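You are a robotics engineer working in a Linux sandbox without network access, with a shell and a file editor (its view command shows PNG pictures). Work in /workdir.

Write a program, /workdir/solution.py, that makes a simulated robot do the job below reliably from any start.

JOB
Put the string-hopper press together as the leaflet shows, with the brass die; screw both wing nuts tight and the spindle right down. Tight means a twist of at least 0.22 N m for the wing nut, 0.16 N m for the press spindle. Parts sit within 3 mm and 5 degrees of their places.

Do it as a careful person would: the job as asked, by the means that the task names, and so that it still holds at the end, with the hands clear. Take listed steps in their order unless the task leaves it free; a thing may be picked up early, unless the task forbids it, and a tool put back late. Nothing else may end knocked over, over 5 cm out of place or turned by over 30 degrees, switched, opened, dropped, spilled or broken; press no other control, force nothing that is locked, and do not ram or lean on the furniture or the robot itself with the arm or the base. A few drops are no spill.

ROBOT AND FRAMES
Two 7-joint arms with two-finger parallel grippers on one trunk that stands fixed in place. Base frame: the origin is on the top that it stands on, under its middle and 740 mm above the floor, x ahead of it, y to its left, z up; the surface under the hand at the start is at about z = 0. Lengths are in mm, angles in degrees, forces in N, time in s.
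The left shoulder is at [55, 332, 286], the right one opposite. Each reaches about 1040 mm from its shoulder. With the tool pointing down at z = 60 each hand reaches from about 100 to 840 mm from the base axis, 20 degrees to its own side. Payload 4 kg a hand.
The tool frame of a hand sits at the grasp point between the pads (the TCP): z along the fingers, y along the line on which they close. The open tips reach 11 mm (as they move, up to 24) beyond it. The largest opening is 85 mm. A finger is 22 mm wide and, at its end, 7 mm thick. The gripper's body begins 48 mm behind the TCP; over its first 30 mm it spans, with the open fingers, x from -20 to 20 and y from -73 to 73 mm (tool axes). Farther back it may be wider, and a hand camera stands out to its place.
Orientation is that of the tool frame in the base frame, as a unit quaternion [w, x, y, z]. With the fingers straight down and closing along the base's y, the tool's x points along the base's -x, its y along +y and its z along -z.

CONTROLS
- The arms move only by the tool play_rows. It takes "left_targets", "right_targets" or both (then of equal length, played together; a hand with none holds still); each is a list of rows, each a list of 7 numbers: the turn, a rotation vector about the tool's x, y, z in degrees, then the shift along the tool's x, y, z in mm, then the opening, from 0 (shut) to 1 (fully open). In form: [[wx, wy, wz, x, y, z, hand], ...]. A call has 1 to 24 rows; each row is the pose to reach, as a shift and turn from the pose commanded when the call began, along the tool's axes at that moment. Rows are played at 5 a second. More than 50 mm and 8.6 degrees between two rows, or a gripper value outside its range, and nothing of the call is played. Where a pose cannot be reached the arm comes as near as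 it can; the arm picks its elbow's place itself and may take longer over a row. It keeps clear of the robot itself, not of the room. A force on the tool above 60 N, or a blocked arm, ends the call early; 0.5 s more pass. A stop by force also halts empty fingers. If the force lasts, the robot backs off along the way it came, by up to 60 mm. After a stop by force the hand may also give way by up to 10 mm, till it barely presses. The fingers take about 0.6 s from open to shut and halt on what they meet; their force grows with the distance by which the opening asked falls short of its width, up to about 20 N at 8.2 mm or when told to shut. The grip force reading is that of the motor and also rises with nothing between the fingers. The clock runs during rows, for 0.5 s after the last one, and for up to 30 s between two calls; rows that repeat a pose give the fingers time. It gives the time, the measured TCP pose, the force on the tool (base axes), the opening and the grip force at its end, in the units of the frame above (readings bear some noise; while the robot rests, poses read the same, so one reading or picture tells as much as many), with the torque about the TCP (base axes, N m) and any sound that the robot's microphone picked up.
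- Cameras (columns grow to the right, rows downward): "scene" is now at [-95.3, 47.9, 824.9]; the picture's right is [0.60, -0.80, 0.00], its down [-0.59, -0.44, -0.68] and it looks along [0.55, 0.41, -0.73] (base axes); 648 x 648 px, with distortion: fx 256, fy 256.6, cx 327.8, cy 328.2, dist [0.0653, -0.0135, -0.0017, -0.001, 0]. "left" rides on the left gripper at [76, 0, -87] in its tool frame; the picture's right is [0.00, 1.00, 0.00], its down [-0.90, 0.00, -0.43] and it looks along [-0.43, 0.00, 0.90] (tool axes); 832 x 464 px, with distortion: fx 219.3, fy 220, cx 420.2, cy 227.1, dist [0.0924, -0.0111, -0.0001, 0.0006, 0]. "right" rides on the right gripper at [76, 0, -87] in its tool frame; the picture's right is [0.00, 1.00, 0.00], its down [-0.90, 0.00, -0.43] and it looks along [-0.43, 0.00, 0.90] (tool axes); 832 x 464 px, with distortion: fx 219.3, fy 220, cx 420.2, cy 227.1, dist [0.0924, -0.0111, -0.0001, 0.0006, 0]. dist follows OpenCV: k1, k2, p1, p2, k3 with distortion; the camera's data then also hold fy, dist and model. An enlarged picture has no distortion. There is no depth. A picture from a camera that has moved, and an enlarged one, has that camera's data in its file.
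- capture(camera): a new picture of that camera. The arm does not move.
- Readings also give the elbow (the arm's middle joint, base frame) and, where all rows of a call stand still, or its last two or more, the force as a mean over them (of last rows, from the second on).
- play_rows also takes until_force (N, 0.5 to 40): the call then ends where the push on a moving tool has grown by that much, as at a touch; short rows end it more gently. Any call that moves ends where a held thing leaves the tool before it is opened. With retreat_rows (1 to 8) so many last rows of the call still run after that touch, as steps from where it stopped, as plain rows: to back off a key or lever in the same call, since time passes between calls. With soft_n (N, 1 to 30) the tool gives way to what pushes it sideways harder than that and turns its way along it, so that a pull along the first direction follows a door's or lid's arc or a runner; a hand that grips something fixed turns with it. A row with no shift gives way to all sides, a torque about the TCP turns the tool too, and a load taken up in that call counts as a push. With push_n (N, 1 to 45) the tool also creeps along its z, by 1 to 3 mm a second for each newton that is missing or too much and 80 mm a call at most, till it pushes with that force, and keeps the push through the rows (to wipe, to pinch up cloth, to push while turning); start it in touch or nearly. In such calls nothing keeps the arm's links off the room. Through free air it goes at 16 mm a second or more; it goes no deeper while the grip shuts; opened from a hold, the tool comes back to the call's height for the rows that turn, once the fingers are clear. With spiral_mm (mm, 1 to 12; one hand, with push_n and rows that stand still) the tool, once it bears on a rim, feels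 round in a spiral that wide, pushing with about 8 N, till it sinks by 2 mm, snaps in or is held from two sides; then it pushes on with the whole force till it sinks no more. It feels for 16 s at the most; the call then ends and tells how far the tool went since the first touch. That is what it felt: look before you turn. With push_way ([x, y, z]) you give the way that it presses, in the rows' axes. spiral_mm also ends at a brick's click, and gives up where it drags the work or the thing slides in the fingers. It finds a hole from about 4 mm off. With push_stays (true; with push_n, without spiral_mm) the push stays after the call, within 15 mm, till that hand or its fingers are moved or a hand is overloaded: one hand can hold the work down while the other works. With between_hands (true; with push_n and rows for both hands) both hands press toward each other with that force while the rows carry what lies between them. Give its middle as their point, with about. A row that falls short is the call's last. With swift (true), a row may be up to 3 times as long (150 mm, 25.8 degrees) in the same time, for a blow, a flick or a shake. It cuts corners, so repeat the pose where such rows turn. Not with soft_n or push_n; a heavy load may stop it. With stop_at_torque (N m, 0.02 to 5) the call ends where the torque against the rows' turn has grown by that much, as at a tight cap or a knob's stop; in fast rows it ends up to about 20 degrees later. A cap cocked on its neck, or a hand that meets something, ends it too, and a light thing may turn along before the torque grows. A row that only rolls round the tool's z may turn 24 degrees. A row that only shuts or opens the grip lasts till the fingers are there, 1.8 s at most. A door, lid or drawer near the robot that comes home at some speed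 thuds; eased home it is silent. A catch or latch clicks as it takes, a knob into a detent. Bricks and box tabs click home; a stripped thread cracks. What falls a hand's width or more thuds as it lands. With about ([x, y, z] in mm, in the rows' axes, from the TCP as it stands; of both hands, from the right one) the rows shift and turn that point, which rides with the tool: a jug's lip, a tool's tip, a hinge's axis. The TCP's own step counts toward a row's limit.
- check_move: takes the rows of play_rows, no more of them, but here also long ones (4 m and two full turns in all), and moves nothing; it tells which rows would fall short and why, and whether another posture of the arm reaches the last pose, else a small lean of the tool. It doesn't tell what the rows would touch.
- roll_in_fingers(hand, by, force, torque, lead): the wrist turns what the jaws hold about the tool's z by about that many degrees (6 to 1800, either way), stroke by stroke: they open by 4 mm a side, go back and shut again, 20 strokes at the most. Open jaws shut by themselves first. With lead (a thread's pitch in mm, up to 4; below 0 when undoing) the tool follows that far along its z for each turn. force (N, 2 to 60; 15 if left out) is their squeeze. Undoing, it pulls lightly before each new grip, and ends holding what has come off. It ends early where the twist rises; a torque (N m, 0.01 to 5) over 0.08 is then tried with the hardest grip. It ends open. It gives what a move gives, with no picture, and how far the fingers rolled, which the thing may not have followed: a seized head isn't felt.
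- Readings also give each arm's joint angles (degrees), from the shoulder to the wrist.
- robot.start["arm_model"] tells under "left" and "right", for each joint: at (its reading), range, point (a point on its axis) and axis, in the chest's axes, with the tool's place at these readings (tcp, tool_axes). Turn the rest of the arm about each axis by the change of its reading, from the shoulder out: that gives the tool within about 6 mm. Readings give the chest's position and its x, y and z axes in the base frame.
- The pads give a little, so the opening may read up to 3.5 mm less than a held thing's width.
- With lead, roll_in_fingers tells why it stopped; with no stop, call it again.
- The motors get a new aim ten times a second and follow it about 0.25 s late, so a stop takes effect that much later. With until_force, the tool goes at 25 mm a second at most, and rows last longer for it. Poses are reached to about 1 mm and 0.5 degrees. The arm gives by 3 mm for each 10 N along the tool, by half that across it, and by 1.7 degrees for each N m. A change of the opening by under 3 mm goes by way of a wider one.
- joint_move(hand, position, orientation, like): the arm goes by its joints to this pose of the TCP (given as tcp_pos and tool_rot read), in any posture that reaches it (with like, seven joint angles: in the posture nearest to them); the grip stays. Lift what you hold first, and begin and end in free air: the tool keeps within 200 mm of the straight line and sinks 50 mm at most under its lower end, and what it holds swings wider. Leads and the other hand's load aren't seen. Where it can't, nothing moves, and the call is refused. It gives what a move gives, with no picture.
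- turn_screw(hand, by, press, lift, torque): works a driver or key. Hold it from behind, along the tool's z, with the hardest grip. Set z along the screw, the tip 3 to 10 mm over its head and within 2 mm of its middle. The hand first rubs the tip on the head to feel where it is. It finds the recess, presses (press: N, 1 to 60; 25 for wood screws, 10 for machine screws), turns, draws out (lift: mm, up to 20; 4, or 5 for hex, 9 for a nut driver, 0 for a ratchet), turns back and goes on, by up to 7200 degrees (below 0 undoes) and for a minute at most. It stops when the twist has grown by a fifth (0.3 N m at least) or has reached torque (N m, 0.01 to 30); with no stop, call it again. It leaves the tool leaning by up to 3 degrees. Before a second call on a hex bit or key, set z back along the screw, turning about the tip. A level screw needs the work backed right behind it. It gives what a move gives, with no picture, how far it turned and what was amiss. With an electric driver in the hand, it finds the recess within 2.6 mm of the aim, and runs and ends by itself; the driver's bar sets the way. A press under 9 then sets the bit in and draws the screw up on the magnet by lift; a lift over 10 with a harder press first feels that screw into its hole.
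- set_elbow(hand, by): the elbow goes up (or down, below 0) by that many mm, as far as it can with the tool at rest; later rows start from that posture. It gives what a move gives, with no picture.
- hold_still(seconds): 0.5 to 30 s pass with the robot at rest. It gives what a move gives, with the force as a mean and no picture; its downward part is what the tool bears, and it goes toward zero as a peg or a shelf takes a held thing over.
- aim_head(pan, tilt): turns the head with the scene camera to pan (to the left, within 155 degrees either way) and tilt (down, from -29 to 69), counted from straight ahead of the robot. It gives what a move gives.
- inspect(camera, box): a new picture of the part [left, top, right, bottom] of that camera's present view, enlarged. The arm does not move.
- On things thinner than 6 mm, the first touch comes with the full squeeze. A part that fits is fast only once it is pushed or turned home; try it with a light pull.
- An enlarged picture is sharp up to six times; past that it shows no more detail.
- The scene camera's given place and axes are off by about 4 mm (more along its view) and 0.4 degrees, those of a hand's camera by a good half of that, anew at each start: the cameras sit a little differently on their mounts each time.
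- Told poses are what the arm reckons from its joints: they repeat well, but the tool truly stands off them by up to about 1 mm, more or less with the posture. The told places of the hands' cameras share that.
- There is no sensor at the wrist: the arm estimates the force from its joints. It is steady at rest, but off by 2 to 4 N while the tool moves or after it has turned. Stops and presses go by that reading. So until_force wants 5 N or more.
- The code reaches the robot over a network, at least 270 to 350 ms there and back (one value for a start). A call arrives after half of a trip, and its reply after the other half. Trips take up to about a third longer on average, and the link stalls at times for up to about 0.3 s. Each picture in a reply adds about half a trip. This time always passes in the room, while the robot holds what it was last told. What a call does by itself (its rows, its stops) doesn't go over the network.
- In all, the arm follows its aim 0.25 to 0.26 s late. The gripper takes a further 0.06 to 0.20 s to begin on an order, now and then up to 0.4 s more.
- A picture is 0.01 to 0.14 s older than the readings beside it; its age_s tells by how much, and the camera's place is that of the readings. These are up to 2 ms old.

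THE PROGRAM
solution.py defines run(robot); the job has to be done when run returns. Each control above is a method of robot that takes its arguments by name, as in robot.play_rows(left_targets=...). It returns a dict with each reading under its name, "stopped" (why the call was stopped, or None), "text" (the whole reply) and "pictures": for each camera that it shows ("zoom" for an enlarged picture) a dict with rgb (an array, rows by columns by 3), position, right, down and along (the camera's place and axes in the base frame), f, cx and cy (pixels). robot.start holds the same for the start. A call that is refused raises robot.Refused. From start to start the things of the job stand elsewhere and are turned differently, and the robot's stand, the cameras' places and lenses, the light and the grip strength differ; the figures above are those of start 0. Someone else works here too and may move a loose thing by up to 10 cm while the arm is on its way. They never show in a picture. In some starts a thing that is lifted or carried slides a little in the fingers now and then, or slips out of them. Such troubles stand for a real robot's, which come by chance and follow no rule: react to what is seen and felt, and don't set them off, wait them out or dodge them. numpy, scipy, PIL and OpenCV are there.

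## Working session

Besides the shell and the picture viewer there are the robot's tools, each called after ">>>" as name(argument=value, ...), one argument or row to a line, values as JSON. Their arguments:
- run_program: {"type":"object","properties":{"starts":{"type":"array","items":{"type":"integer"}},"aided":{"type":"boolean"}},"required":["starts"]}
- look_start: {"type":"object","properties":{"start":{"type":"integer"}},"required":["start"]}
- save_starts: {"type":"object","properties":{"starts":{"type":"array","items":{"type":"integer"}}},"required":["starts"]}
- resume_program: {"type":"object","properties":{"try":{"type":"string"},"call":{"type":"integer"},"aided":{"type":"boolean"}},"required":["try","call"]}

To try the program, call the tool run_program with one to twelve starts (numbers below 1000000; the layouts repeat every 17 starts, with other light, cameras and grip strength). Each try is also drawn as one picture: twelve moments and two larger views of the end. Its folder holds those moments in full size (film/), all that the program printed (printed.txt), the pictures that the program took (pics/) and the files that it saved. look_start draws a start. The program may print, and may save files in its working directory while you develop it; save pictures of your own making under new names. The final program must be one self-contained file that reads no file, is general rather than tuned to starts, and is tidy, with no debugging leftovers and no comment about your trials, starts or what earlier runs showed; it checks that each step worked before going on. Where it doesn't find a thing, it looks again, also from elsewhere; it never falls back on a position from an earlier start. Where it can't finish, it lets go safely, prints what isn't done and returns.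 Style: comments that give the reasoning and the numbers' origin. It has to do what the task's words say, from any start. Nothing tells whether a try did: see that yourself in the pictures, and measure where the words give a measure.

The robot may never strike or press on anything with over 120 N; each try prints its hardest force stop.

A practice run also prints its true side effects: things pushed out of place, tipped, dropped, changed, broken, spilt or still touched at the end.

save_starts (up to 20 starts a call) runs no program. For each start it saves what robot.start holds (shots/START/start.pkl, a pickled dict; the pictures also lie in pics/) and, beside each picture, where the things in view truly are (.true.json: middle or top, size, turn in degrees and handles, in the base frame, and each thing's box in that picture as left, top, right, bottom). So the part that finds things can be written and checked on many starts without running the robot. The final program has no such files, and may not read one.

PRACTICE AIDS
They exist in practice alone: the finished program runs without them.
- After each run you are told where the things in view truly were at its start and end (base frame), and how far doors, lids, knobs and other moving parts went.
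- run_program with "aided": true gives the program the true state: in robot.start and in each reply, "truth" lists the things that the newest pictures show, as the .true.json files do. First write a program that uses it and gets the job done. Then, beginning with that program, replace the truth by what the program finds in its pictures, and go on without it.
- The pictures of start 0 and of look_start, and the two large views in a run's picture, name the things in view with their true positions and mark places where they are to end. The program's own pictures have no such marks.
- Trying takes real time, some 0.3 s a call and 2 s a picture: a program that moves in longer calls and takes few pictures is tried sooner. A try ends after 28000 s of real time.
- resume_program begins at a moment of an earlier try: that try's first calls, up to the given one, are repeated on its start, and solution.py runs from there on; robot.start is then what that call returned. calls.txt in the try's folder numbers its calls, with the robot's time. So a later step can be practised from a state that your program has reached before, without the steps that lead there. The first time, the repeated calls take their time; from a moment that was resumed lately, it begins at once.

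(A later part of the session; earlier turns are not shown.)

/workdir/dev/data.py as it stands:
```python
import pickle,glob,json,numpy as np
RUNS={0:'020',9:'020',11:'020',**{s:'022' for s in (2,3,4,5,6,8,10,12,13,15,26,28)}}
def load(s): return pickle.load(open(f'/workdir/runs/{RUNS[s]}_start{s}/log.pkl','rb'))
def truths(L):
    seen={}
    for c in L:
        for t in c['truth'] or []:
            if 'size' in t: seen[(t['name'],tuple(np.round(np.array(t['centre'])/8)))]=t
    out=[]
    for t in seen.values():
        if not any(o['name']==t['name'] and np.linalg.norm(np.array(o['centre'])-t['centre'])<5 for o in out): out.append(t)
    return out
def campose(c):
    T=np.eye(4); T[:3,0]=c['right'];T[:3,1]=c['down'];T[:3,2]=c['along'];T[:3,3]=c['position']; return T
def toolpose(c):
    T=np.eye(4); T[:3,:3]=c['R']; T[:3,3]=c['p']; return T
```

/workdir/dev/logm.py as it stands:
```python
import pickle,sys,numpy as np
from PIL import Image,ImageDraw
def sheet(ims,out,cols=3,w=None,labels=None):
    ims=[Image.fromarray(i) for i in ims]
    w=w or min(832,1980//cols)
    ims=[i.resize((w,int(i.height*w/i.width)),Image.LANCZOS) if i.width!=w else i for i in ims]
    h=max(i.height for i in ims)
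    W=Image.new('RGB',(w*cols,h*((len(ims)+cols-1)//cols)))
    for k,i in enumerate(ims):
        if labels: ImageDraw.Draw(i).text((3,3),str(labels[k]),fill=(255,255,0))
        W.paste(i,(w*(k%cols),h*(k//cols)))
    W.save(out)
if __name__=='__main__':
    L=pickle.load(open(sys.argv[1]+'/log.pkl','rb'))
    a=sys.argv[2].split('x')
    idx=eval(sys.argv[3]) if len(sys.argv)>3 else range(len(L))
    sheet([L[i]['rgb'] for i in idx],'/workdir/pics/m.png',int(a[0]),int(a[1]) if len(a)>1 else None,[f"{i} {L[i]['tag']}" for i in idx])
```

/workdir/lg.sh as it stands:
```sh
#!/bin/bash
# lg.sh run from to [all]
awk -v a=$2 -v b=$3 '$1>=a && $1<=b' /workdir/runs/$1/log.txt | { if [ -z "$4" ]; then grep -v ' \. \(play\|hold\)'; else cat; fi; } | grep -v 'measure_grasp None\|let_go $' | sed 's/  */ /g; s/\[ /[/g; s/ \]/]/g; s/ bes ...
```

```bash
cd /workdir; cat src/d_views.py src/e_finding.py; cat dev/p0.py dev/s1.py
```

```text
# ---------------------------------------------------------------------------------------------
# Pictures.
# ---------------------------------------------------------------------------------------------

FAINT_EDGE = 0.025  # change of the tones a pixel; about three times what the grain makes


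def told_camera(picture):
    pose = shift(*picture["position"])
    pose[:3, :3] = np.transpose([picture["right"], picture["down"], picture["along"]])
    return pose


def lens_of(picture):
    return np.array([[picture["f"], 0, picture["cx"]],
                     [0, picture.get("fy", picture["f"]), picture["cy"]], [0, 0, 1]])


def sampled(image, pixels):
    """The image's values at an array of pixels; 0 outside of it."""
    flat = pixels.reshape(-1, 2).astype(np.float32)
    block = np.pad(flat, ((0, -len(flat) % 256 or 256), (0, 0))).reshape(-1, 256, 2)
    values = cv2.remap(image, block, None, cv2.INTER_LINEAR).reshape(-1, *image.shape[2:])
    return values[:len(flat)].reshape(*pixels.shape[:-1], *image.shape[2:])


class View:
    """A picture freed of distortion, with its camera's pose. covers: the corners of boxes in
    front of the camera, whose part of the picture is of no use."""

    def __init__(self, picture, pose, covers=()):
        self.pose, self.eye, self.lens = pose, place_of(pose), lens_of(picture)
        self.projection = self.lens @ inverse(pose)[:3]
        self.rgb = picture["rgb"]
        usable = np.full(self.rgb.shape[:2], 255, np.uint8)
        if "dist" in picture:
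            self.rgb, usable = (cv2.undistort(image, self.lens, np.array(picture["dist"], float))
                                for image in (self.rgb, usable))
        for corners in covers:
            cv2.fillConvexPoly(usable, cv2.convexHull(self.pixels(corners).astype(np.int32)), 0)
        self.usable = cv2.erode(usable, np.ones((7, 7)), borderValue=0)

    def pixels(self, points):
        seen = apply(self.projection, points)
        return seen[..., :2] / np.maximum(seen[..., 2:], 1.0)

    def shows(self, points):
        return (sampled(self.usable, self.pixels(points)) == 255) & (
            (points - self.eye) @ self.pose[:3, 2] > 1)

    def rays(self, pixels):
        """Directions through the pixels, each one unit long along the camera's axis."""
        flat = np.concatenate([pixels, np.ones_like(pixels[..., :1])], -1)
        return flat @ np.linalg.inv(self.projection[:, :3]).T

    def mm_a_pixel(self, point):
        return (point - self.eye) @ self.pose[:3, 2] / self.lens[0, 0]

    def tones(self):
        """Logarithms of the colours, so that a contrast counts the same in shade and light."""
        return cv2.GaussianBlur(np.log(self.rgb + np.float32(8)), (0, 0), 0.9)

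    @cached_property
    def slopes(self):
        """The products xx, xy and yy of the picture's gradient, summed over the colours."""
        tones, total = self.tones(), np.ones((1, 3))
        x, y = (cv2.Scharr(tones, -1, *order, scale=1 / 32) for order in ((1, 0), (0, 1)))
        return cv2.merge([cv2.transform(a * b, total) for a, b in ((x, x), (x, y), (y, y))])

    @cached_property
    def likeness(self):
        """How much each pixel looks like each coloured material: from -1 to 1, 0 where unknown."""
        # Between the ratios red to green and green to blue, each material lies on a ray of its
        # own that starts at the table's grey.
        red, green, blue = cv2.split(self.tones())
        strength, hue = cv2.cartToPolar(red - green + 0.01, green - blue - 0.12, angleInDegrees=True)
        coloured, known = np.clip((strength - 0.13) / 0.15, 0, 1), self.usable > 0
        return {name: known * (2 * coloured * np.clip((half - abs(wrapped(hue - ray))) / 8, 0, 1) - 1)
                for name, ray, half in (("red", 5, 30), ("wood", 47, 21), ("brass", 71, 22))}

    def edges_across(self, pixels, normals, reach):
        """The offsets and weights of the five clearest edges that run across each normal."""
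        steps = np.arange(-reach - 1, reach + 2, dtype=np.float32)
        xx, xy, yy = sampled(self.slopes, pixels[:, None] + steps[:, None] * normals[:, None]).T
        x, y = np.float32(normals.T)
        across = (xx * x * x + 2 * xy * x * y + yy * y * y).T
        steep = np.sqrt(np.maximum(across, 0))
        before, here, after = steep[:, :-2], steep[:, 1:-1], steep[:, 2:]
        square = (across > 0.9 * (xx + yy).T)[:, 1:-1]  # to the normal, within 18 degrees
        weights = np.where(square & (here >= before) & (here > after),
                           here ** 2 / (here ** 2 + FAINT_EDGE ** 2), 0)
        offsets = steps[1:-1] + np.clip(
            (after - before) / (2 * np.abs(2 * here - before - after) + 1e-6), -0.5, 0.5)
        clearest = np.argpartition(-weights, 4, axis=1)[:, :5]
        return np.take_along_axis(offsets, clearest, 1), np.take_along_axis(weights, clearest, 1)


# ---------------------------------------------------------------------------------------------
# Finding a part: its colours tell roughly where it lies, its edges tell exactly.
# ---------------------------------------------------------------------------------------------

# match: the share of the part's visible edges that the picture confirms; seen: the share of its
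# edges that nothing else covers; proof: the mm of edge confirmed beyond what chance gives.
Sighting = namedtuple("Sighting", "pose match seen proof")
CHANCE_MATCH = 0.25  # what a wrong pose reaches once it has been fitted

TRIAL_MOVES = np.vstack([np.zeros(6), np.random.default_rng(0).normal(size=(1200, 6))])


def covered(points, eye, others):
    """Whether any of the others, shapes with their poses, hides each point from the eye."""
    hidden = np.zeros(len(points), bool)
    for shape, pose in others:
        hidden |= shape.hides(apply(inverse(pose), points), apply(inverse(pose), eye))
    return hidden


def visible_edges(shape, pose, view, others):
    """The shape's edges that the view can show, and their share of those that face it."""
    eye = apply(inverse(pose), view.eye)
    edges = shape.edges(eye)
    facing = edges[~shape.hides(edges[:, :3], eye)]
    edges = facing[view.shows(apply(pose, facing[:, :3]))]
    edges = edges[~covered(apply(pose, edges[:, :3]), view.eye, others)]
    return edges, len(edges) / max(len(facing), 1)


def best_move(effects, offsets, weights, so_far, spread, noise):
    """The move, counted in standard deviations, that lays most edges on edges of the picture.
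    effects: by how many pixels each of its six parts shifts each edge. Near edges are easily
    taken for one another, so many moves are tried and the best few are followed up."""
    def nearness(gaps, blur):
        return weights * np.exp(-0.5 * (gaps / blur) ** 2)

    trials = spread * TRIAL_MOVES
    shifts = np.float32(trials @ effects.T)
    blur = max(2 * noise, 0.2 * shifts.std())
    table = nearness(offsets - blur / 2 * np.arange(-30, 31, dtype=np.float32)[:, None, None], blur)
    rows = np.clip(shifts * (2 / blur) + 30.5, 0, 60).astype(int)
    moves = trials[np.argsort(-np.take_along_axis(table.max(2), rows, 0).sum(1))[:8]]
    worth = 30 / len(effects) / noise ** 2  # errors of neighbouring edge points go together
    for width in np.geomspace(blur, 1.5 * noise, 6):
        pulls = nearness(offsets - (moves @ effects.T)[..., None], width)
        aims = offsets[np.arange(len(offsets)), pulls.argmax(2)]
        weighed = worth * pulls.max(2)[:, None, :] * effects.T
        moves = np.linalg.solve(weighed @ effects + np.eye(6),
                                weighed @ aims[..., None] - so_far[:, None])[..., 0]
    matches = nearness(offsets - (moves @ effects.T)[..., None], 2 * noise).max(2)
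    best = np.argmax(matches.mean(1) - 0.003 * length(so_far + moves) ** 2)
    return moves[best], matches[best]


def fitted(shape, guess, view, doubt, others=(), frame=None):
    """The pose near the guess at which the shape's edges lie on those in the view. doubt: the
    guess's standard deviations along and about the axes of the frame. others: shapes with their
    poses, which may cover it."""
    frame = shift(*apply(guess, shape.middle)) if frame is None else frame
    noise = np.hypot(0.4, 0.12 / view.mm_a_pixel(place_of(frame)))  # of the picture, of the model
    pose, so_far = guess, np.zeros(6)
    for spread in (1.0, 0.3, 0.05):
        edges, seen = visible_edges(shape, pose, view, others)
        if len(edges) < 20:
            return Sighting(guess, 0.0, 0.0, 0.0)
        points, along = np.hsplit(moved_edges(pose, edges), 2)
        pixels = view.pixels(points)
        normals = unit(view.pixels(points + 0.1 * along) - pixels) @ [[0, 1], [-1, 0]]

        def after(move):
            return frame @ shift(*(move * doubt)[:3]) @ turn(*(move * doubt)[3:]) @ inverse(frame) @ guess

        effects = np.transpose([100 * np.sum(
            (view.pixels(apply(after(so_far + nudge), edges[:, :3])) - pixels) * normals, 1)
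            for nudge in np.eye(6) / 100])
        reach = int(min(90, 5 + 4 * noise + 2.5 * spread * np.median(length(effects))))
        move, matches = best_move(effects, *view.edges_across(pixels, normals, reach),
                                  so_far, spread, noise)
        so_far = so_far + move
        pose = after(so_far)
    sizes = shape.step * length(np.cross(along, unit(points - view.eye)))
    return Sighting(pose, sizes @ matches / sizes.sum(), seen, sizes @ (matches - CHANCE_MATCH))


def refitted(shape, pose, view, doubt, doubt_if_moved, others=(), frame=None):
    """As fitted, for a thing that is taken to have moved only where that matches clearly better."""
    stayed, went = (fitted(shape, pose, view, each, others, frame) for each in (doubt, doubt_if_moved))
    return went if went.match > stayed.match + 0.12 and went.proof > stayed.proof else stayed


def spread_out(points, count):
    """So many of the points, each as far as can be from those before it."""
    chosen, gaps = [], length(points - points.mean(0))
    for _ in range(count):
        chosen.append(points[gaps.argmax()])
        gaps = np.minimum(gaps, length(points - chosen[-1]))
    return np.array(chosen)


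ALL_WAYS = spread_out(unit(TRIAL_MOVES[1:, :3]), 50)


@cache
def colour_probes(shape):
    """The shape's main colour, points on that, and the facets of a hull a little outside it."""
    colour = max(("red", "wood", "brass"), key=list(shape.materials).count)
    skin = shape.skin[shape.materials == colour]
    hull = ConvexHull(skin[(skin @ ALL_WAYS.T).argmax(0)] + (2 + shape.radius / 15) * ALL_WAYS)
    return colour, spread_out(skin, 48)[::-1], hull.points[hull.simplices], hull.equations[:, :3]


def coloured_middle(shape):
    return colour_probes(shape)[1].mean(0)


def guesses(shape, rest, view, around, reach, others=()):
    """Poses in which the shape would explain a patch of its colour, each with a score up to 1,
    the best first. rest: its pose at the origin, which is tried at all places and headings."""
    colour, inside, facets, normals = colour_probes(shape)
    outside, sizes = facets.mean(1), length(np.ptp(facets, axis=1))

    def likeness(places, points):
        seen = (np.float32(apply(view.projection, places))[:, None]
                + np.float32(points @ view.projection[:, :3].T))
        return sampled(view.likeness[colour], seen[..., :2] / np.maximum(seen[..., 2:], 1))

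    middle = apply(rest, coloured_middle(shape))
    line = np.arange(-reach, reach + 1, min(3 + shape.radius / 20, reach / 6))
    places = np.stack(np.meshgrid(line + around[0], line + around[1], 0.0), -1).reshape(-1, 3)
    places = places[view.shows(places + middle[2] * Z)]
    places = places[likeness(places, along_circle(15, middle[2], 10)[:, :3]).max(1) > 0]
    places = places[~covered(places + middle[2] * Z, view.eye,
                             [other for other in others if colour_probes(other[0])[0] == colour])]
    poses, scores = [], []
    headings = shape.period if abs(rest[2, 2]) > 0.999 else 360
    for angle in np.arange(0, headings or 1, 8 if shape.radius > 60 else 15):
        pose = turn(z=angle) @ shift(*-middle[:2]) @ rest
        some = places[likeness(places, apply(pose, inside[:10])).mean(1) > -0.3]
        # Of the points outside, those count that lie beside the shape as the camera sees it.
        beside = sizes * np.maximum(0.4 - abs(unit(view.eye - some) @ pose[:3, :3] @ normals.T), 0)
        score = (likeness(some, apply(pose, inside)).mean(1)
                 - np.sum(beside * likeness(some, apply(pose, outside)), 1) / beside.sum(1)) / 2
        best = np.argsort(-score)[:60 if headings else 600]
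        poses += [shift(*place) @ pose for place in some[best]]
        scores += list(score[best])
    order = np.argsort(scores)[::-1]
    return np.reshape(poses, (-1, 4, 4))[order], np.array(scores)[order]


def distinct(shape, poses, mm, degrees=180.0):
    """The numbers of the poses that differ from all earlier ones by so much."""
    middles, left = poses[:, :3] @ [*shape.middle, 1], np.arange(len(poses))
    while len(left):
        first = left[0]
        yield first
        alike = poses[left, :3, 2] @ poses[first, :3, 2]
        if shape.period:
            alike = np.minimum(alike, np.abs(poses[left, :3, 0] @ poses[first, :3, 0]))
        left = left[(length(middles[left] - middles[first]) > mm)
                    | (alike < np.cos(np.radians(degrees)) - 1e-6)]


def sightings(shape, rest, view, point, others):
    """Fits of the shape, resting like this, to what the view shows in the direction of the point."""
    height = apply(rest, coloured_middle(shape))[2]
    around = view.eye + (point - view.eye) * (height - view.eye[2]) / (point[2] - view.eye[2])
    poses, scores = guesses(shape, rest, view, around, 15 + shape.radius / 6)
    aside = 2 + shape.radius / 30
    doubt = [aside, aside, 0.7, 0.3, 0.3, 5] if abs(rest[2, 2]) > 0.999 else [aside, aside, 2, 6, 6, 6]
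    fits = [fitted(shape, poses[i], view, doubt, others)
            for i in itertools.islice(distinct(shape, poses[scores > 0.15], 15, 20), 3)]
    # A fit to a like thing of another size ends in the air or in the table.
    return [fit for fit in fits if abs(shape.foot(fit.pose) - shape.foot(rest)) < 5]


import os; os.environ['OPENBLAS_NUM_THREADS']='1'
import sys,time,glob; sys.path.insert(0,'/workdir/dev')
from data import *
from logm import sheet
for f in sorted(glob.glob('/workdir/src/*.py')): exec(compile(open(f).read(),f,'exec'))
np.set_printoptions(precision=1,suppress=True,linewidth=200)
SH={'press stand':STAND,'brass die':DIE,'press barrel':BARREL,'wooden piston':PISTON,'press bridge':BRIDGE,'wing nut':NUT,'press spindle':SPINDLE}
def tpose(t):
    sh=SH[t['name']]
    if sh is SPINDLE: return shift(*t['centre'])@turn(z=t['yaw'])@turn(x=t['tilt'])@shift(z=-45)
    return shift(*t['centre'][:2])@turn(z=t['yaw'])
def overlay(v,sh,pose,im=None,col=(0,255,255),others=()):
    im=v.rgb.copy() if im is None else im
    e,_=visible_edges(sh,pose,v,others)
    for p in v.pixels(apply(pose,e[:,:3])): cv2.circle(im,(int(p[0]*8),int(p[1]*8)),8,col,-1,cv2.LINE_AA,3)
    return im
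class Fake:
    start=pickle.load(open('/workdir/shots/0/start.pkl','rb')); n=0
    def check_move(self,**k): self.n+=1; return {'text':''}
def cloud(s):
    f=f'/tmp/cloud{s}.pkl'
    if not os.path.exists(f):
        L=load(s); MT=pickle.load(open('/workdir/dev/mounts.pkl','rb')); M0=inverse(toolpose(L[1]))@campose(L[1]); P=[]
        for k in range(4):
            vs=[View(c,campose(c)@inverse(M0)@MT[s],apply(toolpose(c),corners_of(hand_boxes(c['width'])[:9]))) for c in L if c['stop']==k and c['tag'].startswith('wide')]
            P.append(edge_points(vs[0],vs[1:]))
        pickle.dump((np.vstack(P),truths(L),L[0]['side']),open(f,'wb'))
    return pickle.load(open(f,'rb'))
def world(s):
    P,TT,side=cloud(s); rb=Fake(); TH=things_in_order(); arms={k:Arm(rb,k) for k in ('left','right')}; arm=arms[side]
    room=Room(TH,[a.shoulder for a in arms.values()]); TT=list(TT)
    for t in TH:
        k=next(i for i,x in enumerate(TT) if SH.get(x['name']) is t.shape); room.place(t,tpose(TT.pop(k)))
    room.add_clutter(P); arm.pose=arm.over(place_of(TH[0].pose),360)
    other=[a for a in arms.values() if a is not arm][0]; other.parked=True
    return rb,TH,arm,room,Planner([arm,other],room)
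def lean(p): return round(angle_between(p[:3,2],-Z))
def plot(room,TH,k=1.3,n=950):
    st=place_of(TH[0].pose); im=np.full((n,n,3),255,np.uint8); px=lambda p:(int(n/2+k*(p[0]-st[0])),int(n/2-k*(p[1]-st[1])))
    for t in TH:
        if t.pose is not None:
            for p in apply(t.pose,t.shape.points): cv2.circle(im,px(p),0,(0,0,0),-1)
    for p in room.columns: cv2.circle(im,px(p),1,(0,0,0),-1)
    for p in room.clutter[np.argsort(room.clutter[:,2])]:
        cv2.circle(im,px(p),2,cv2.applyColorMap(np.uint8([[255*(min(p[2],270)/270)**.5]]),cv2.COLORMAP_JET)[0,0,::-1].tolist(),-1)
    return im
def records(run):
    f=open(glob.glob(f'/workdir/runs/{run}/log.pkl')[0],'rb')
    while True:
        try: yield pickle.load(f)
        except Exception: return
def jpg(b): return np.ascontiguousarray(cv2.imdecode(b,1)[...,::-1])
def mkview(x):
    _,n,pic,pose,tool,w,truth,st=x
    v=View({**pic,'rgb':jpg(pic['jpg'])},pose,apply(tool,corners_of(hand_boxes(w)[:10]))); v.tool,v.truth,v.state,v.n,v.width=tool,truth,st,n,w; return v
def getview(run,n): return next(mkview(x) for x in records(run) if x[0]=='view' and x[1]==n)
def restored(run,n):
    "room and things at the last checkpoint up to call n, with the things as at the last view up to n"
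    R=[x for x in records(run) if x[1]<=n and x[0] in('state','view')]
    d=[x for x in R if x[0]=='state'][-1][2]; last=R[-1][-1]
    rb=Fake(); TH=things_in_order()
    for t,x in zip(TH,last['things']): vars(t).update(x)
    def mk(cls,x,**k): o=cls.__new__(cls); vars(o).update(x,**k); return o
    arms=[mk(Arm,x,robot=rb) for x in d['arms']]; room=mk(Room,d['room'],things=TH)
    for a in arms: a.aim=a.pose
    room.columns=Room(TH,room.shoulders).columns
    return rb,TH,arms,room,Planner(arms,room)
def why(pl,part):
    room=pl.room; st=pl.stations(part); obs=np.vstack([room.obstacles(part),room.columns])
    print('spots',[[place_of(s)[:2] for s in room.free_spots(part,a.shoulder)] for a in pl.arms])
    for arm in pl.arms:
        for gi,g in enumerate(part.grasps):
            rc=pl.rough_costs(part,arm,g,st[0],len(st[0]))
            if np.isfinite(rc).any():
                cr=[crampedness(p@g.pose,g.width,obs) if np.isfinite(c) else np.nan for p,c in zip(st[0],rc)]
                mid=np.vstack(st[1:-1]); rm=pl.rough_costs(part,arm,g,mid,len(mid)); up=mid[:,2,2]>.99
                print(arm.side,gi,g.width,g.cost,'lean',lean(g.pose),rc[:4],cr[:4],'set up',rm[up].min().round(1),'set other',rm[~up].min().round(1))
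# planner stress test: s1.py seed parts(comma) count [runs]
exec(open('/workdir/dev/p0.py').read())
RUNS=[f'028_start{s}' for s in (0,2,3,4,5,6,8,9,10,11,12,13)]
def fresh(run):
    f=f'/tmp/st_{run}.pkl'
    if not os.path.exists(f): pickle.dump(next(x for x in records(run) if x[0]=='state')[2],open(f,'wb'))
    d=pickle.load(open(f,'rb')); rb=Fake()
    for t,x in zip(TH,d['things']): vars(t).update(x)
    def mk(cls,x,**k): o=cls.__new__(cls); vars(o).update(x,**k); return o
    arms=[mk(Arm,x,robot=rb) for x in d['arms']]; room=mk(Room,d['room'],things=TH)
    for a in arms: a.aim=a.pose
    room.columns=Room(TH,room.shoulders).columns
    return arms,room,Planner(arms,room)
TH=things_in_order()
def case(run,k,seed):
    rng=np.random.default_rng([seed,k,int(run.split('start')[1])]); arms,room,pl=fresh(run); part=TH[k]
    if part.pose is None: return None
    for t in TH[1:k]: t.mounted=True; t.pose=TH[0].pose@t.seat
    obs=np.vstack([room.obstacles(part),room.columns*[1,1,0,0,0]+[0,0,10,0,0]]); p0=apply(part.pose,part.shape.middle); st=place_of(TH[0].pose)
    tall=room.clutter[room.clutter[:,2]>20]*[1,1,0]
    for _ in range(200):
        if seed%3==0: kind='moved'; pose=shift(*apply(turn(z=rng.uniform(0,360)),X*rng.uniform(30,100)))@turned_about(p0,turn(z=rng.normal()*20),part.pose)
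        else:
            i=rng.integers(len(part.rests)) if part.shape is not SPINDLE else 0; kind=f'rest{i}'
            xy=(p0+(st-p0)*rng.uniform()**2*0.8)[:2]+rng.normal(size=2)*30; pose=shift(*xy)@turn(z=rng.uniform(0,360))@part.rests[i]
            if STAND.solids[0].section.distance(*apply(inverse(TH[0].pose),[[*xy,0]]).T[:2])[0]<-part.shape.radius*.6: pose=shift(z=PLATE_TOP+.6)@pose; kind+='plate'
        pts=apply(pose,part.shape.points); c=pts.mean(0)
        if part.shape.distance(apply(inverse(pose),obs[:,:3])).min()<0.3 or STAND.distance(apply(inverse(TH[0].pose),pts)).min()<0: continue
        if KDTree(tall).query(pts*[1,1,0])[0].min()<6 or (room.table[:,:2]@c[:2]+room.table[:,2]).max()>20 or min(length((c-a.shoulder)[:2]) for a in arms)<75: continue
        near=room.clutter[length((room.clutter-c)[:,:2])<45]
        if len(near) and near[:,2].max()>110: continue
        part.pose=pose; return kind,part,arms,room,pl
if __name__=='__main__':
    for k in map(int,sys.argv[2].split(',')):
        bad=[];n=0;t=time.time();direct=0
        for run in RUNS:
            for seed in range(int(sys.argv[1]),int(sys.argv[1])+int(sys.argv[3])):
                c=case(run,k,seed)
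                if not c: continue
                kind,part,arms,room,pl=c; n+=1
                try: direct+=pl.next_move(part).to_press
                except Trouble: bad.append(f'{run[9:]}/{seed}:{kind}')
        print(TH[k].name,f'{len(bad)} of {n} bad, {direct} direct, {(time.time()-t)/n:.1f}s',' '.join(bad[:24]),flush=True)
```

```bash
cd /workdir; cat src/b_solids.py; ls runs | tail -20; for r in runs/028_*; do echo $r; tail -c 700 $r/printed.txt; echo; done
```

```text
# ---------------------------------------------------------------------------------------------
# Solids. One description of a thing serves for finding it in pictures and for keeping clear of it.
# ---------------------------------------------------------------------------------------------


class Section:
    """A plane figure, with a table of signed distances to its border (below 0 inside)."""

    def __init__(self, corners):
        self.corners = np.array(corners, float)
        self.cell = max(0.1, np.ptp(self.corners, axis=0).max() / 500)
        self.low = self.corners.min(0) - 60 * self.cell
        self.size = (np.ptp(self.corners, axis=0) / self.cell).astype(int) + 121
        inside = np.zeros(self.size[::-1], np.uint8)
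        cv2.fillPoly(inside, [np.round((self.corners - self.low) / self.cell).astype(np.int32)], 1)
        self.table = self.cell * (cv2.distanceTransform(1 - inside, cv2.DIST_L2, 5)
                                  - cv2.distanceTransform(inside, cv2.DIST_L2, 5) + inside)

    def distance(self, a, b):
        a, b = (a - self.low[0]) / self.cell, (b - self.low[1]) / self.cell
        column, row = np.clip(a, 0, self.size[0] - 1), np.clip(b, 0, self.size[1] - 1)
        return (self.table[(row + 0.5).astype(int), (column + 0.5).astype(int)]
                + self.cell * np.sqrt((a - column) ** 2 + (b - row) ** 2))


def along_line(a, b, step):
    """Points spread over a line, each with the line's direction (N x 6)."""
    count = max(1, int(length(b - a) / step + 0.37))
    share = (np.arange(count)[:, None] + 0.5) / count
    return np.hstack([a + share * (b - a), np.tile(unit(b - a), (count, 1))])


def along_circle(radius, z, step):
    count = max(10, int(2 * np.pi * radius / step))
    angle = np.arange(count) * 2 * np.pi / count
    c, s = np.cos(angle), np.sin(angle)
    return np.stack([radius * c, radius * s, np.full(count, z), -s, c, 0 * c], 1)


class Turned:
    """A body of revolution about its z; the profile is a closed line of (radius, z)."""

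    def __init__(self, material, profile, pose=np.eye(4)):
        self.material, self.pose, self.profile = material, pose, np.array(profile, float)
        solid = self.profile[:, 0].min() == 0
        mirrored = self.profile[::-1] * [-1, 1]
        self.section = Section(np.vstack([self.profile, mirrored]) if solid else self.profile)

    def distance(self, p):
        return self.section.distance(np.sqrt(p[..., 0] ** 2 + p[..., 1] ** 2), p[..., 2])

    def rims(self, step):
        return [along_circle(r, z, step) for r, z in self.profile if r > 0]

    def flanks(self, eye, step):
        """The lines along which the eye grazes the cylinders and cones."""
        lines, reach = [], np.hypot(eye[0], eye[1]) + 1e-9
        for (r0, z0), (r1, z1) in zip(self.profile, np.roll(self.profile, -1, 0)):
            if min(r0, r1) > 0 and abs(z1 - z0) > 2:
                cosine = (r0 + (r1 - r0) * (eye[2] - z0) / (z1 - z0)) / reach
                for side in (-1, 1) if abs(cosine) < 1 else ():
                    angle = np.arctan2(eye[1], eye[0]) + side * np.arccos(cosine)
                    out = np.array([np.cos(angle), np.sin(angle), 0])
                    lines.append(along_line(r0 * out + z0 * Z, r1 * out + z1 * Z, step))
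        return lines

    def skin(self, step):
        rings = np.vstack([along_line(a, b, step)[:, :2]
                           for a, b in zip(self.profile, np.roll(self.profile, -1, 0))])
        return np.vstack([along_circle(r, z, step)[:, :3] for r, z in rings if r > 0])


class Slab:
    """A plane figure in x and y, drawn out from z0 to z1."""

    def __init__(self, material, corners, z0, z1, pose=np.eye(4)):
        self.material, self.pose, self.z0, self.z1 = material, pose, z0, z1
        self.section = Section(corners)
        flat = np.pad(self.section.corners, ((0, 0), (0, 1)))
        self.sides = list(zip(flat, np.roll(flat, -1, 0)))

    def distance(self, p):
        across = self.section.distance(p[..., 0], p[..., 1])
        along = np.maximum(self.z0 - p[..., 2], p[..., 2] - self.z1)
        return (np.sqrt(np.maximum(across, 0) ** 2 + np.maximum(along, 0) ** 2)
                + np.minimum(np.maximum(across, along), 0))

    def rims(self, step):
        lines = [along_line(a + z * Z, b + z * Z, step)
                 for a, b in self.sides for z in (self.z0, self.z1)]
        for (a, b), (_, c) in zip(self.sides, self.sides[1:] + self.sides[:1]):
            if angle_between(b - a, c - b) > 60:  # gentler corners only stand for a curve
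                lines.append(along_line(b + self.z0 * Z, b + self.z1 * Z, step))
        return lines

    def flanks(self, eye, step):
        return []

    def skin(self, step):
        low, high = self.section.corners.min(0), self.section.corners.max(0)
        x, y = np.meshgrid(*(along_line(low[[i]], high[[i]], step)[:, 0] for i in (0, 1)))
        face = np.stack([x, y, 0 * x], -1)[self.section.distance(x, y) < 0]
        border = np.vstack([along_line(a, b, step)[:, :3] for a, b in self.sides])
        levels = along_line(self.z0 * Z, self.z1 * Z, step)[:, :3]
        return np.vstack([face + self.z0 * Z, face + self.z1 * Z] + [border + z for z in levels])


def moved(solid, pose):
    other = copy(solid)
    other.pose = pose @ solid.pose
    return other


def rectangle(x0, x1, y0, y1, radius=0):
    if not radius:
        return [(x0, y0), (x1, y0), (x1, y1), (x0, y1)]
    middles = rectangle(x0 + radius, x1 - radius, y0 + radius, y1 - radius)
    return [(x + radius * np.cos(a), y + radius * np.sin(a)) for k, (x, y) in enumerate(middles)
            for a in np.radians(180 + 90 * k + np.linspace(0, 90, 6))]


class Shape:
    """A rigid thing made of solids. period: the least turn about its z that leaves it as it
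    was, 0 if it is round."""

    def __init__(self, name, solids, period=180, step=None):
        self.name, self.solids, self.period = name, solids, period
        self.into = [inverse(solid.pose) for solid in solids]
        self.rim_points = {}
        corners = self.rims(3.0)[:, :3]
        self.middle = (corners.min(0) + corners.max(0)) / 2
        self.radius = length(corners - self.middle).max()
        self.step = step or np.clip(self.radius / 14, 1.5, 5.0)  # some hundred points on the edges
        skins = [apply(solid.pose, solid.skin(2 * self.step)) for solid in solids]
        materials = np.concatenate([[s.material] * len(k) for s, k in zip(solids, skins)])
        bare = self.distance(np.vstack(skins)) > -0.5
        self.skin, self.materials = np.vstack(skins)[bare], materials[bare]
        self.points = np.vstack([self.skin, corners])

    def distance(self, points):
        return np.min([solid.distance(apply(into, points))
                       for solid, into in zip(self.solids, self.into)], 0)

    def foot(self, pose):
        return apply(pose, self.points)[:, 2].min()

    @staticmethod
    def gathered(solids_and_lines):
        lines = [moved_edges(solid.pose, line) for solid, some in solids_and_lines for line in some]
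        return np.vstack(lines + [np.zeros((0, 6))])

    def rims(self, step):
        if step not in self.rim_points:
            self.rim_points[step] = self.gathered((s, s.rims(step)) for s in self.solids)
        return self.rim_points[step]

    def edges(self, eye):
        """All points, with directions, where a picture taken from the eye may show an edge."""
        flanks = self.gathered((solid, solid.flanks(apply(into, eye), self.step))
                               for solid, into in zip(self.solids, self.into))
        return np.vstack([self.rims(self.step), flanks])

    def hides(self, points, eye, margin=-0.25):
        """Whether the shape, grown by the margin, stands between the eye and each point."""
        rays = unit(eye - points)
        nearest = np.sum((self.middle - points) * rays, 1)
        gone = np.maximum(nearest - self.radius - abs(margin), 0.0)
        end = np.minimum(nearest + self.radius + abs(margin), length(eye - points))
        hidden = np.zeros(len(points), bool)
        miss = length(points + nearest[:, None] * rays - self.middle)
        going = np.flatnonzero((miss < self.radius + abs(margin)) & (gone < end))
        while len(going):
            free = self.distance(points[going] + gone[going, None] * rays[going]) - margin
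            hidden[going] = free < 0
            gone[going] += np.maximum(free, np.minimum(0.6 + 0.3 * gone[going], 2 * self.step))
            going = going[(free >= 0) & (gone[going] < end[going])]
        return hidden


def moved_edges(pose, edges):
    return np.hstack([apply(pose, edges[:, :3]), edges[:, 3:] @ pose[:3, :3].T])
024_start0
025_start0
026_start19
026_start3
026_start4
027_start19
028_start0
028_start10
028_start11
028_start12
028_start13
028_start2
028_start3
028_start4
028_start5
028_start6
028_start8
028_start9
029_start8
030_start3
runs/028_start0
[78] brass die: it is not where it was | [200] piston: stopped in row 7 (left hand): the held thing left the tool; the commanded pose is now the measured one | [219] piston: stopped in row 8 (left hand): the held thing left the tool; the commanded pose is now the measured one | [391] piston: stopped in row 7 (left hand): the held thing left the tool; the commanded pose is now the measured one | [509] piston: stopped in row 7 (left hand): the held thing left the tool; the commanded pose is now the measured one | [512] Stopped: the piston would not go into its place | [514] Not done: piston, bridge, wing nut, wing nut, spindle cpu 96 mem 187

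runs/028_start10
[75] brass die: stopped in row 11 (left hand): the held thing left the tool; the commanded pose is now the measured one | [395] piston: stopped in row 7 (left hand): the held thing left the tool; the commanded pose is now the measured one | [438] piston: stopped in row 7 (left hand): the held thing left the tool; the commanded pose is now the measured one | [463] piston: it met something on its way in | [500] piston: it met something on its way in | [502] Stopped: the piston would not go into its place | [509] Not done: piston, bridge, wing nut, wing nut, spindle cpu 84 mem 182

runs/028_start11
[64] brass die: it is not where it was | [278] wing nut: the arm fell short of its pose | [303] wing nut: the arm fell short of its pose | [328] wing nut: the arm fell short of its pose | [353] wing nut: the arm fell short of its pose | [378] wing nut: the arm fell short of its pose | [569] spindle: the arm fell short of its pose | [610] spindle: it does not stand on its thread | [634] Stopped: the spindle is stuck before it is down | [636] Not done: spindle cpu 132 mem 190

runs/028_start12
ell short of its pose | [505] spindle: the arm finds no way there | [573] spindle: the arm finds no way there | [641] spindle: the arm finds no way there | [709] spindle: the arm finds no way there | [777] spindle: the arm finds no way there | [845] spindle: the arm finds no way there | [913] spindle: the arm finds no way there | [981] spindle: the arm finds no way there | [1049] spindle: the arm finds no way there | [1117] spindle: the arm finds no way there | [1185] spindle: the arm finds no way there | [1253] spindle: the arm finds no way there | [1321] spindle: the arm finds no way there | [1323] Stopped: the spindle would not go into its place | [1325] Not done: spindle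 cpu 639 mem 193

runs/028_start13
d no way to move it | [199] wing nut: the hands find no way to move it | [203] wing nut: the hands find no way to move it | [207] wing nut: the hands find no way to move it | [211] wing nut: the hands find no way to move it | [215] wing nut: the hands find no way to move it | [219] wing nut: the hands find no way to move it | [223] wing nut: the hands find no way to move it | [227] wing nut: the hands find no way to move it | [231] wing nut: the hands find no way to move it | [235] wing nut: the hands find no way to move it | [239] wing nut: the hands find no way to move it | [241] Stopped: the wing nut would not go into its place | [243] Not done: wing nut, wing nut, spindle cpu 56 mem 190

runs/028_start2
d no way to move it | [219] wing nut: the hands find no way to move it | [223] wing nut: the hands find no way to move it | [227] wing nut: the hands find no way to move it | [231] wing nut: the hands find no way to move it | [235] wing nut: the hands find no way to move it | [239] wing nut: the hands find no way to move it | [243] wing nut: the hands find no way to move it | [247] wing nut: the hands find no way to move it | [251] wing nut: the hands find no way to move it | [255] wing nut: the hands find no way to move it | [259] wing nut: the hands find no way to move it | [261] Stopped: the wing nut would not go into its place | [263] Not done: wing nut, wing nut, spindle cpu 53 mem 188

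runs/028_start3
[282] wing nut: it does not get tight | [481] wing nut: it does not get tight | [519] spindle: it is not where it was | [549] spindle: it met something on its way in | [560] spindle: it met something on its way in | [572] spindle: it met something on its way in | [604] spindle: it is not where it was | [736] spindle: it does not get tight | [782] The press is put together and tight. cpu 122 mem 197

runs/028_start4
ed; the commanded pose is now the measured one | [778] spindle: the arm finds no way there | [783] spindle: the arm finds no way there | [788] spindle: the arm finds no way there | [793] spindle: the arm finds no way there | [798] spindle: the arm finds no way there | [803] spindle: the arm finds no way there | [808] spindle: the arm finds no way there | [813] spindle: the arm finds no way there | [818] spindle: the arm finds no way there | [823] spindle: the arm finds no way there | [828] spindle: the arm finds no way there | [830] Stopped: the spindle would not go into its place | [833] The hand could not be taken clear: the arm finds no way there | [833] Not done: spindle cpu 127 mem 191

runs/028_start5
solution.py:557: RuntimeWarning: divide by zero encountered in divide
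  return sampled(view.likeness[colour], seen[..., :2] / seen[..., 2:])
[264] wing nut: it does not get tight | [641] spindle: it does not get tight | [687] The press is put together and tight. cpu 106 mem 193

runs/028_start6
| [416] wing nut: the arm fell short of its pose | [437] wing nut: the arm fell short of its pose | [575] spindle: it is not where it was | [596] spindle: it is not where it was | [683] spindle: it is not where it was | [704] spindle: it is not where it was | [725] spindle: it is not where it was | [746] spindle: it is not where it was | [767] spindle: it is not where it was | [800] spindle: it is not where it was | [856] spindle: the arm fell short of its pose | [924] spindle: the arm finds no way there | [992] spindle: the arm finds no way there | [1060] spindle: the arm finds no way there | [1062] Stopped: the spindle would not go into its place | [1064] Not done: spindle cpu 497 mem 186

runs/028_start8
[311] wing nut: the arm fell short of its pose | [336] wing nut: the arm fell short of its pose | [361] wing nut: the arm fell short of its pose | [386] wing nut: the arm fell short of its pose | [411] wing nut: the arm fell short of its pose | [672] The press is put together and tight. cpu 131 mem 186

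runs/028_start9
[508] The press is put together and tight. cpu 78 mem 196
```

```bash
cd /workdir; ./lg.sh 028_start6 545 600 | head -60; echo ......; ./lg.sh 028_start6 660 706 | head -40; echo ....;  ./lg.sh 028_start6 790 870 | head -50
```

```text
 547 1099.3 recognise -> spindle False [108.9 353.5 2.2] h131.3 l43.4 m0.45 s0.27 p19 n62 | true [379. 552. 223.] y119.0 t15 err [-245.3 -180. -188.1]
 549 1099.3 recognise -> spindle False [82. 267.9 -1.] h131.4 l63.6 m0.52 s0.24 p19 n20 | true [379. 552. 223.] y119.0 t15 err [-266.3 -258. -204.1]
 550 1099.3 recognise -> spindle False [478.9 351.5 -1.7] h72.3 l18.7 m0.17 s0.21 p-6 n20 | true [379. 552. 223.] y119.0 t15 err [113.6 -205. -182.1]
 551 1099.3 recognise -> spindle False [248.8 531.9 19.6] h74.1 l82.7 m0.54 s0.10 p14 n36 | true [379. 552. 223.] y119.0 t15 err [-87.4 -32.5 -197.7]
 552 1099.3 recognise -> spindle False [356.4 442.9 21.2] h-154.5 l68.0 m0.37 s0.24 p14 n38 | true [379. 552. 223.] y119.0 t15 err [-40.3 -71.3 -185.]
 553 1099.3 recognise -> spindle False [440.1 323.2 21.3] h44.5 l101.8 m0.29 s0.37 p8 n20 | true [379. 552. 223.] y119.0 t15 err [92.5 -259.8 -210.9]
 558 1120.7 recognise -> spindle False [389.1 551.2 155.2] h-169.7 l0.9 m0.30 s0.14 p3 n27 | true [379. 552. 223.] y119.0 t15 err [9.5 -1.1 -22.8]
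 560 1120.7 recognise -> spindle False [-19.3 587.7 4.6] h54.4 l79.9 m0.31 s0.96 p28 n20 | true [379. 552. 223.] y119.0 t15 err [-361.9 10.5 -210.5]
 561 1120.7 recognise -> spindle False [-19.2 587.9 4.8] h54.3 l80.1 m0.31 s0.96 p28 n20 | true [379. 552. 223.] y119.0 t15 err [-361.9 10.6 -210.5]
 562 1120.7 recognise -> spindle False [103.2 366.6 6.8] h134.8 l51.6 m0.28 s1.00 p9 n20 | true [379. 552. 223.] y119.0 t15 err [-250.7 -160.6 -188.3]
 563 1120.7 recognise -> spindle False [54.4 562.6 -0.3] h57.1 l3.0 m0.35 s1.00 p37 n20 | true [379. 552. 223.] y119.0 t15 err [-322.9 9. -178.3]
 564 1120.7 recognise -> spindle False [55.4 559.2 -0.] h53.9 l0.4 m0.34 s1.00 p30 n20 | true [379. 552. 223.] y119.0 t15 err [-323.8 7.4 -178.]
 569 1138.2 recognise -> spindle True [384.6 569.2 155.4] h123.9 l16.0 m0.61 s0.63 p65 n63 | true [379. 552. 223.] y119.0 t15 err [2.8 5.1 -24.3]
 571 1138.2 next_move -> left w18 c0.0 [378.4 542.3 251.7] h-56.1 l164.0 => [389.5 551.9 278.8] h47.2 l180.0 True
 571 1138.2 pick spindle w18 [378.4 542.3 251.7] h-56.1 l164.0
 575 1148.0 recognise -> spindle False [353.4 627.3 14.2] h120.3 l2.1 m0.39 s0.63 p28 n63 | true [379. 552. 223.] y119.0 t15 err [-27.2 74.7 -163.9]
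 575 1148.0 PRINT spindle: it is not where it was; trying again
 575 1148.0 recover 
 577 1154.0 search spindle
 579 1155.4 recognise -> spindle False [435.5 708.8 29.5] h-56.2 l113.8 m0.42 s0.31 p25 n63 | true [379. 552. 223.] y119.0 t15 err [22.6 133.5 -211.7]
 581 1155.4 recognise -> spindle False [336.6 296. 5.7] h-134.0 l47.6 m0.28 s0.83 p10 n20 | true [379. 552. 223.] y119.0 t15 err [-61.3 -228.8 -187.]
 582 1155.4 recognise -> spindle False [135.1 323.9 3.7] h130.6 l35.4 m0.33 s1.00 p25 n20 | true [379. 552. 223.] y119.0 t15 err [-221.1 -215.4 -182.6]
 583 1155.4 recognise -> spindle False [139.7 316. 4.8] h132.0 l36.5 m0.31 s1.00 p19 n20 | true [379. 552. 223.] y119.0 t15 err [-218.7 -218.9 -182.]
 584 1155.4 recognise -> spindle False [368.6 583.3 18.6] h49.1 l33.1 m0.37 s0.45 p19 n38 | true [379. 552. 223.] y119.0 t15 err [8.8 16. -166.7]
 585 1155.4 recognise -> spindle False [383. 648.9 14.3] h-59.4 l27.6 m0.32 s0.55 p16 n38 | true [379. 552. 223.] y119.0 t15 err [-13. 84.7 -168.8]
 590 1179.5 recognise -> spindle True [384.9 567.6 159.7] h124.3 l16.5 m0.46 s1.00 p61 n63 | true [379. 552. 223.] y119.0 t15 err [1.3 1.8 -20.]
 592 1179.5 next_move -> left w18 c0.0 [377.9 540.1 255.7] h-55.7 l163.5 => [389.5 551.9 278.8] h47.2 l180.0 True
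 592 1179.5 pick spindle w18 [377.9 540.1 255.7] h-55.7 l163.5
 596 1189.9 recognise -> spindle False [384.2 567.9 160.8] h121.9 l17.1 m0.37 s1.00 p35 n63 | true [379. 552. 223.] y119.0 t15 err [1.6 3.2 -19.2]
 596 1189.9 PRINT spindle: it is not where it was; trying again
 596 1189.9 recover 
 598 1196.8 search spindle
 600 1198.1 recognise -> spindle False [383.1 565. 162.] h122.0 l14.5 m0.36 s1.00 p33 n63 | true [379. 552. 223.] y119.0 t15 err [1.1 2.1 -17.4]
......
 660 1297.8 recognise -> spindle False [355.3 468.6 1.5] h-141.6 l25.2 m0.33 s0.33 p11 n38 | true [379. 552. 223.] y119.0 t15 err [-34.6 -67.6 -180.8]
 661 1297.8 recognise -> spindle False [228.9 409.6 -0.1] h127.9 l0.1 m0.36 s0.51 p24 n20 | true [379. 552. 223.] y119.0 t15 err [-150. -142.4 -178.1]
 666 1318.7 recognise -> spindle False [388.3 550.9 156.7] h-169.1 l0.7 m0.34 s0.12 p4 n27 | true [379. 552. 223.] y119.0 t15 err [8.9 -1.4 -21.3]
 668 1318.7 recognise -> spindle False [-23.7 586.4 4.5] h53.8 l79.1 m0.34 s0.87 p39 n20 | true [379. 552. 223.] y119.0 t15 err [-366.2 9.5 -210.]
 669 1318.7 recognise -> spindle False [-17. 590.9 10.1] h57.0 l78.4 m0.33 s0.92 p33 n20 | true [379. 552. 223.] y119.0 t15 err [-359.4 14.4 -203.8]
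 670 1318.7 recognise -> spindle False [110.2 370.4 2.3] h132.1 l45.4 m0.28 s1.00 p9 n20 | true [379. 552. 223.] y119.0 t15 err [-244. -161.2 -189.1]
 671 1318.7 recognise -> spindle False [57.4 564.1 0.8] h57.0 l18.2 m0.39 s1.00 p42 n20 | true [379. 552. 223.] y119.0 t15 err [-312.8 23.2 -179.4]
 672 1318.7 recognise -> spindle False [60.5 571.6 0.1] h57.0 l3.5 m0.37 s1.00 p43 n20 | true [379. 552. 223.] y119.0 t15 err [-315.8 19.8 -178.]
 677 1336.0 recognise -> spindle True [384. 569. 157.9] h124.1 l15.8 m0.62 s0.63 p66 n61 | true [379. 552. 223.] y119.0 t15 err [2.1 5. -21.8]
 679 1336.0 next_move -> left w18 c0.0 [377.6 542.4 254.3] h-55.9 l164.2 => [389.5 551.9 278.8] h47.2 l180.0 True
 679 1336.0 pick spindle w18 [377.6 542.4 254.3] h-55.9 l164.2
 683 1345.9 recognise -> spindle False [380.8 571.5 160.3] h122.0 l18.1 m0.35 s1.00 p30 n63 | true [379. 552. 223.] y119.0 t15 err [-0.4 5.6 -19.9]
 683 1345.9 PRINT spindle: it is not where it was; trying again
 683 1345.9 recover 
 685 1352.2 search spindle
 687 1353.5 recognise -> spindle False [389.4 560.5 166.] h120.3 l13.4 m0.52 s1.00 p77 n63 | true [379. 552. 223.] y119.0 t15 err [0.9 4.1 -13.2]
 689 1353.5 recognise -> spindle False [349.1 283.8 18.5] h-135.2 l97.8 m0.27 s0.79 p7 n20 | true [379. 552. 223.] y119.0 t15 err [-61.2 -236.5 -210.6]
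 690 1353.5 recognise -> spindle False [103.9 298.9 7.3] h130.2 l62.8 m0.29 s1.00 p16 n20 | true [379. 552. 223.] y119.0 t15 err [-242.5 -229.9 -195.1]
 691 1353.5 recognise -> spindle False [111.2 301.5 11.3] h130.8 l59.3 m0.29 s1.00 p18 n20 | true [379. 552. 223.] y119.0 t15 err [-236.8 -227.5 -188.7]
 692 1353.5 recognise -> spindle False [345.3 289. 5.3] h-134.4 l61.5 m0.26 s0.80 p5 n20 | true [379. 552. 223.] y119.0 t15 err [-60. -233.5 -196.2]
 693 1353.5 recognise -> spindle False [377.5 643.2 16.3] h120.8 l22.2 m0.35 s0.59 p20 n38 | true [379. 552. 223.] y119.0 t15 err [-14.1 79.9 -165.]
 698 1374.1 recognise -> spindle True [384.4 567.4 161.4] h124.3 l16.1 m0.47 s1.00 p63 n63 | true [379. 552. 223.] y119.0 t15 err [0.3 4. -16.2]
 700 1374.1 next_move -> left w18 c0.0 [377.5 540.6 257.7] h-55.7 l163.9 => [389.5 551.9 278.8] h47.2 l180.0 True
 700 1374.1 pick spindle w18 [377.5 540.6 257.7] h-55.7 l163.9
 704 1384.2 recognise -> spindle False [382.4 566.6 162.9] h122.1 l15.9 m0.36 s1.00 p33 n63 | true [379. 552. 223.] y119.0 t15 err [0.6 2.6 -16.8]
 704 1384.2 PRINT spindle: it is not where it was; trying again
 704 1384.2 recover 
 706 1390.2 search spindle
....
 792 1544.6 search spindle
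 794 1546.0 recognise -> spindle True [376.5 550.9 156.7] h49.0 l19.7 m0.51 s0.89 p68 n63 | true [160. 510. 13.] y-169.0 t96 err [232.8 41.6 189.9]
 796 1546.0 next_move -> left w18 c0.0 [409.3 551.4 253.5] h45.4 l166.5 => [387.1 549.9 280.5] h47.2 l165.0 True
 796 1546.0 pick spindle w18 [409.3 551.4 253.5] h45.4 l166.5
 800 1555.2 recognise -> spindle True [371.5 549.5 159.] h51.0 l28.6 m0.46 s0.97 p62 n63 | true [160. 510. 13.] y-169.0 t96 err [233.5 43. 187.5]
 800 1555.2 PRINT spindle: it is not where it was; trying again
 800 1555.2 recover 
 802 1561.3 search spindle
 804 1562.7 recognise -> spindle False [371.4 549.9 159.9] h51.2 l28.3 m0.41 s0.96 p48 n63 | true [160. 510. 13.] y-169.0 t96 err [232.6 42.7 186.5]
 806 1562.7 recognise -> spindle False [130.2 325.6 3.6] h130.1 l48.2 m0.34 s1.00 p26 n20 | true [160. 510. 13.] y-169.0 t96 err [-2.5 -165. 20.6]
 807 1562.7 recognise -> spindle False [118.7 297.2 5.7] h135.4 l64.2 m0.29 s1.00 p17 n20 | true [160. 510. 13.] y-169.0 t96 err [-13.1 -183.7 12.3]
 808 1562.7 recognise -> spindle False [225.3 483.8 1.4] h11.5 l8.6 m0.33 s0.69 p20 n20 | true [160. 510. 13.] y-169.0 t96 err [59.5 -22.7 32.9]
 809 1562.7 recognise -> spindle False [468. 351.1 -0.5] h44.1 l67.2 m0.25 s1.00 p1 n20 | true [160. 510. 13.] y-169.0 t96 err [336.4 -189.1 3.9]
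 810 1562.7 recognise -> spindle False [417.4 503.5 0.] h-132.6 l40.1 m0.42 s0.19 p15 n36 | true [160. 510. 13.] y-169.0 t96 err [235.5 12.5 21.5]
 815 1583.0 recognise -> spindle False [387.4 550.2 145.5] h-159.0 l1.0 m0.36 s0.67 p21 n63 | true [160. 510. 13.] y-169.0 t96 err [227.5 41. 177.5]
 817 1583.0 recognise -> spindle True [151.2 553.4 14.7] h10.8 l95.1 m0.51 s1.00 p122 n20 | true [160. 510. 13.] y-169.0 t96 err [-1. -0.9 -3.9]
 817 1583.0 next_move -> right w13.4 c0.0 [158.2 516.8 24.7] h100.7 l144.9 => [385.7 538.7 214.5] h-102.8 l120.0 True
 817 1583.0 change_to right
 825 1604.4 pads [-1.1 -1.4 -1.9] [-0. -0. 0.] 0.83
 827 1604.4 next_move -> right w13.4 c0.0 [158.2 516.8 24.7] h100.7 l144.9 => [385.7 538.7 214.5] h-102.8 l120.0 True
 827 1604.4 pick spindle w13.4 [158.2 516.8 24.7] h100.7 l144.9
 831 1613.5 recognise -> spindle True [151.6 553.8 16.5] h10.7 l95.6 m0.57 s1.00 p147 n19 | true [160. 510. 13.] y-169.0 t96 err [-0.1 -0.2 -0.8]
 834 1617.9 recognise -> spindle True [151.6 553.9 16.7] h10.7 l95.5 m0.51 s0.63 p76 n21 | true [160. 510. 13.] y-169.0 t96 err [-0.1 -0.1 -0.6]
 836 1623.3 put spindle checkpoint 836
 836 1623.3 put spindle
 837 1623.3 next_move -> right w13.4 c0.0 [159.5 517.2 26.8] h100.3 l144.3 => [384.8 538.5 214.7] h-103.2 l120.2 True
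 837 1623.3 insert spindle
 842 1634.0 measure_grasp -> moved [0.7 0.4 0.2] [1.1 0.1 -0.1] [387. 552.2 214.8] h167.0 l1.4 m0.56 s0.24 p34 n2 | true [387. 552. 260.] y-12.0 t1 err [0. 1.3 -0.2]
 843 1634.0 measure_stand -> [388.3 552.7 -0.2] h47.2 l0.2 m0.59 s0.32 p281 n2 | true [388. 551. 97.] y-133.0 t0 err [0.6 1.8 -0.2]
 849 1645.1 search spindle
 851 1646.4 recognise -> spindle True [389.3 553.2 154.4] h167.4 l0.2 m0.53 s0.63 p77 n25 | true [389. 552. 199.] y-13.0 t0 err [0.3 1. 0.4]
 851 1646.4 screw_down spindle checkpoint 851
 851 1646.4 screw_down spindle
 851 1646.4 change_to left
 856 1662.4 PRINT spindle: the arm fell short of its pose; trying again
 856 1662.4 recover 
 858 1665.2 search spindle
 860 1666.6 recognise -> spindle False [389.3 553.2 154.4] h167.4 l0.2 m0.00 s0.00 p0 n25 | true [389. 552. 199.] y-13.0 t0 err [0.3 1. 0.4]
 862 1666.6 recognise -> spindle False [173.5 276.9 -0.1] h135.9 l0.0 m0.19 s1.00 p-21 n20 | true [389. 552. 199.] y-13.0 t0 err [-215.6 -275.1 -154.1]
 863 1666.6 recognise -> spindle False [342.7 335. 1.1] h-44.7 l56.4 m0.33 s0.87 p30 n20 | true [389. 552. 199.] y-13.0 t0 err [-72.4 -243.8 -173.]
 864 1666.6 recognise -> spindle False [348.3 337.3 7.4] h-45.6 l63.2 m0.31 s0.84 p23 n20 | true [389. 552. 199.] y-13.0 t0 err [-69.7 -242.4 -171.3]
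 865 1666.6 recognise -> spindle False [-54.1 314.2 -1.3] h45.4 l54.7 m0.33 s1.00 p25 n20 | true [389. 552. 199.] y-13.0 t0 err [-416.7 -263.3 -174.4]
 866 1666.6 recognise -> spindle False [102. 351.9 18.4] h47.5 l97.5 m0.22 s1.00 p-15 n20 | true [389. 552. 199.] y-13.0 t0 err [-254. -230.2 -186.5]
```

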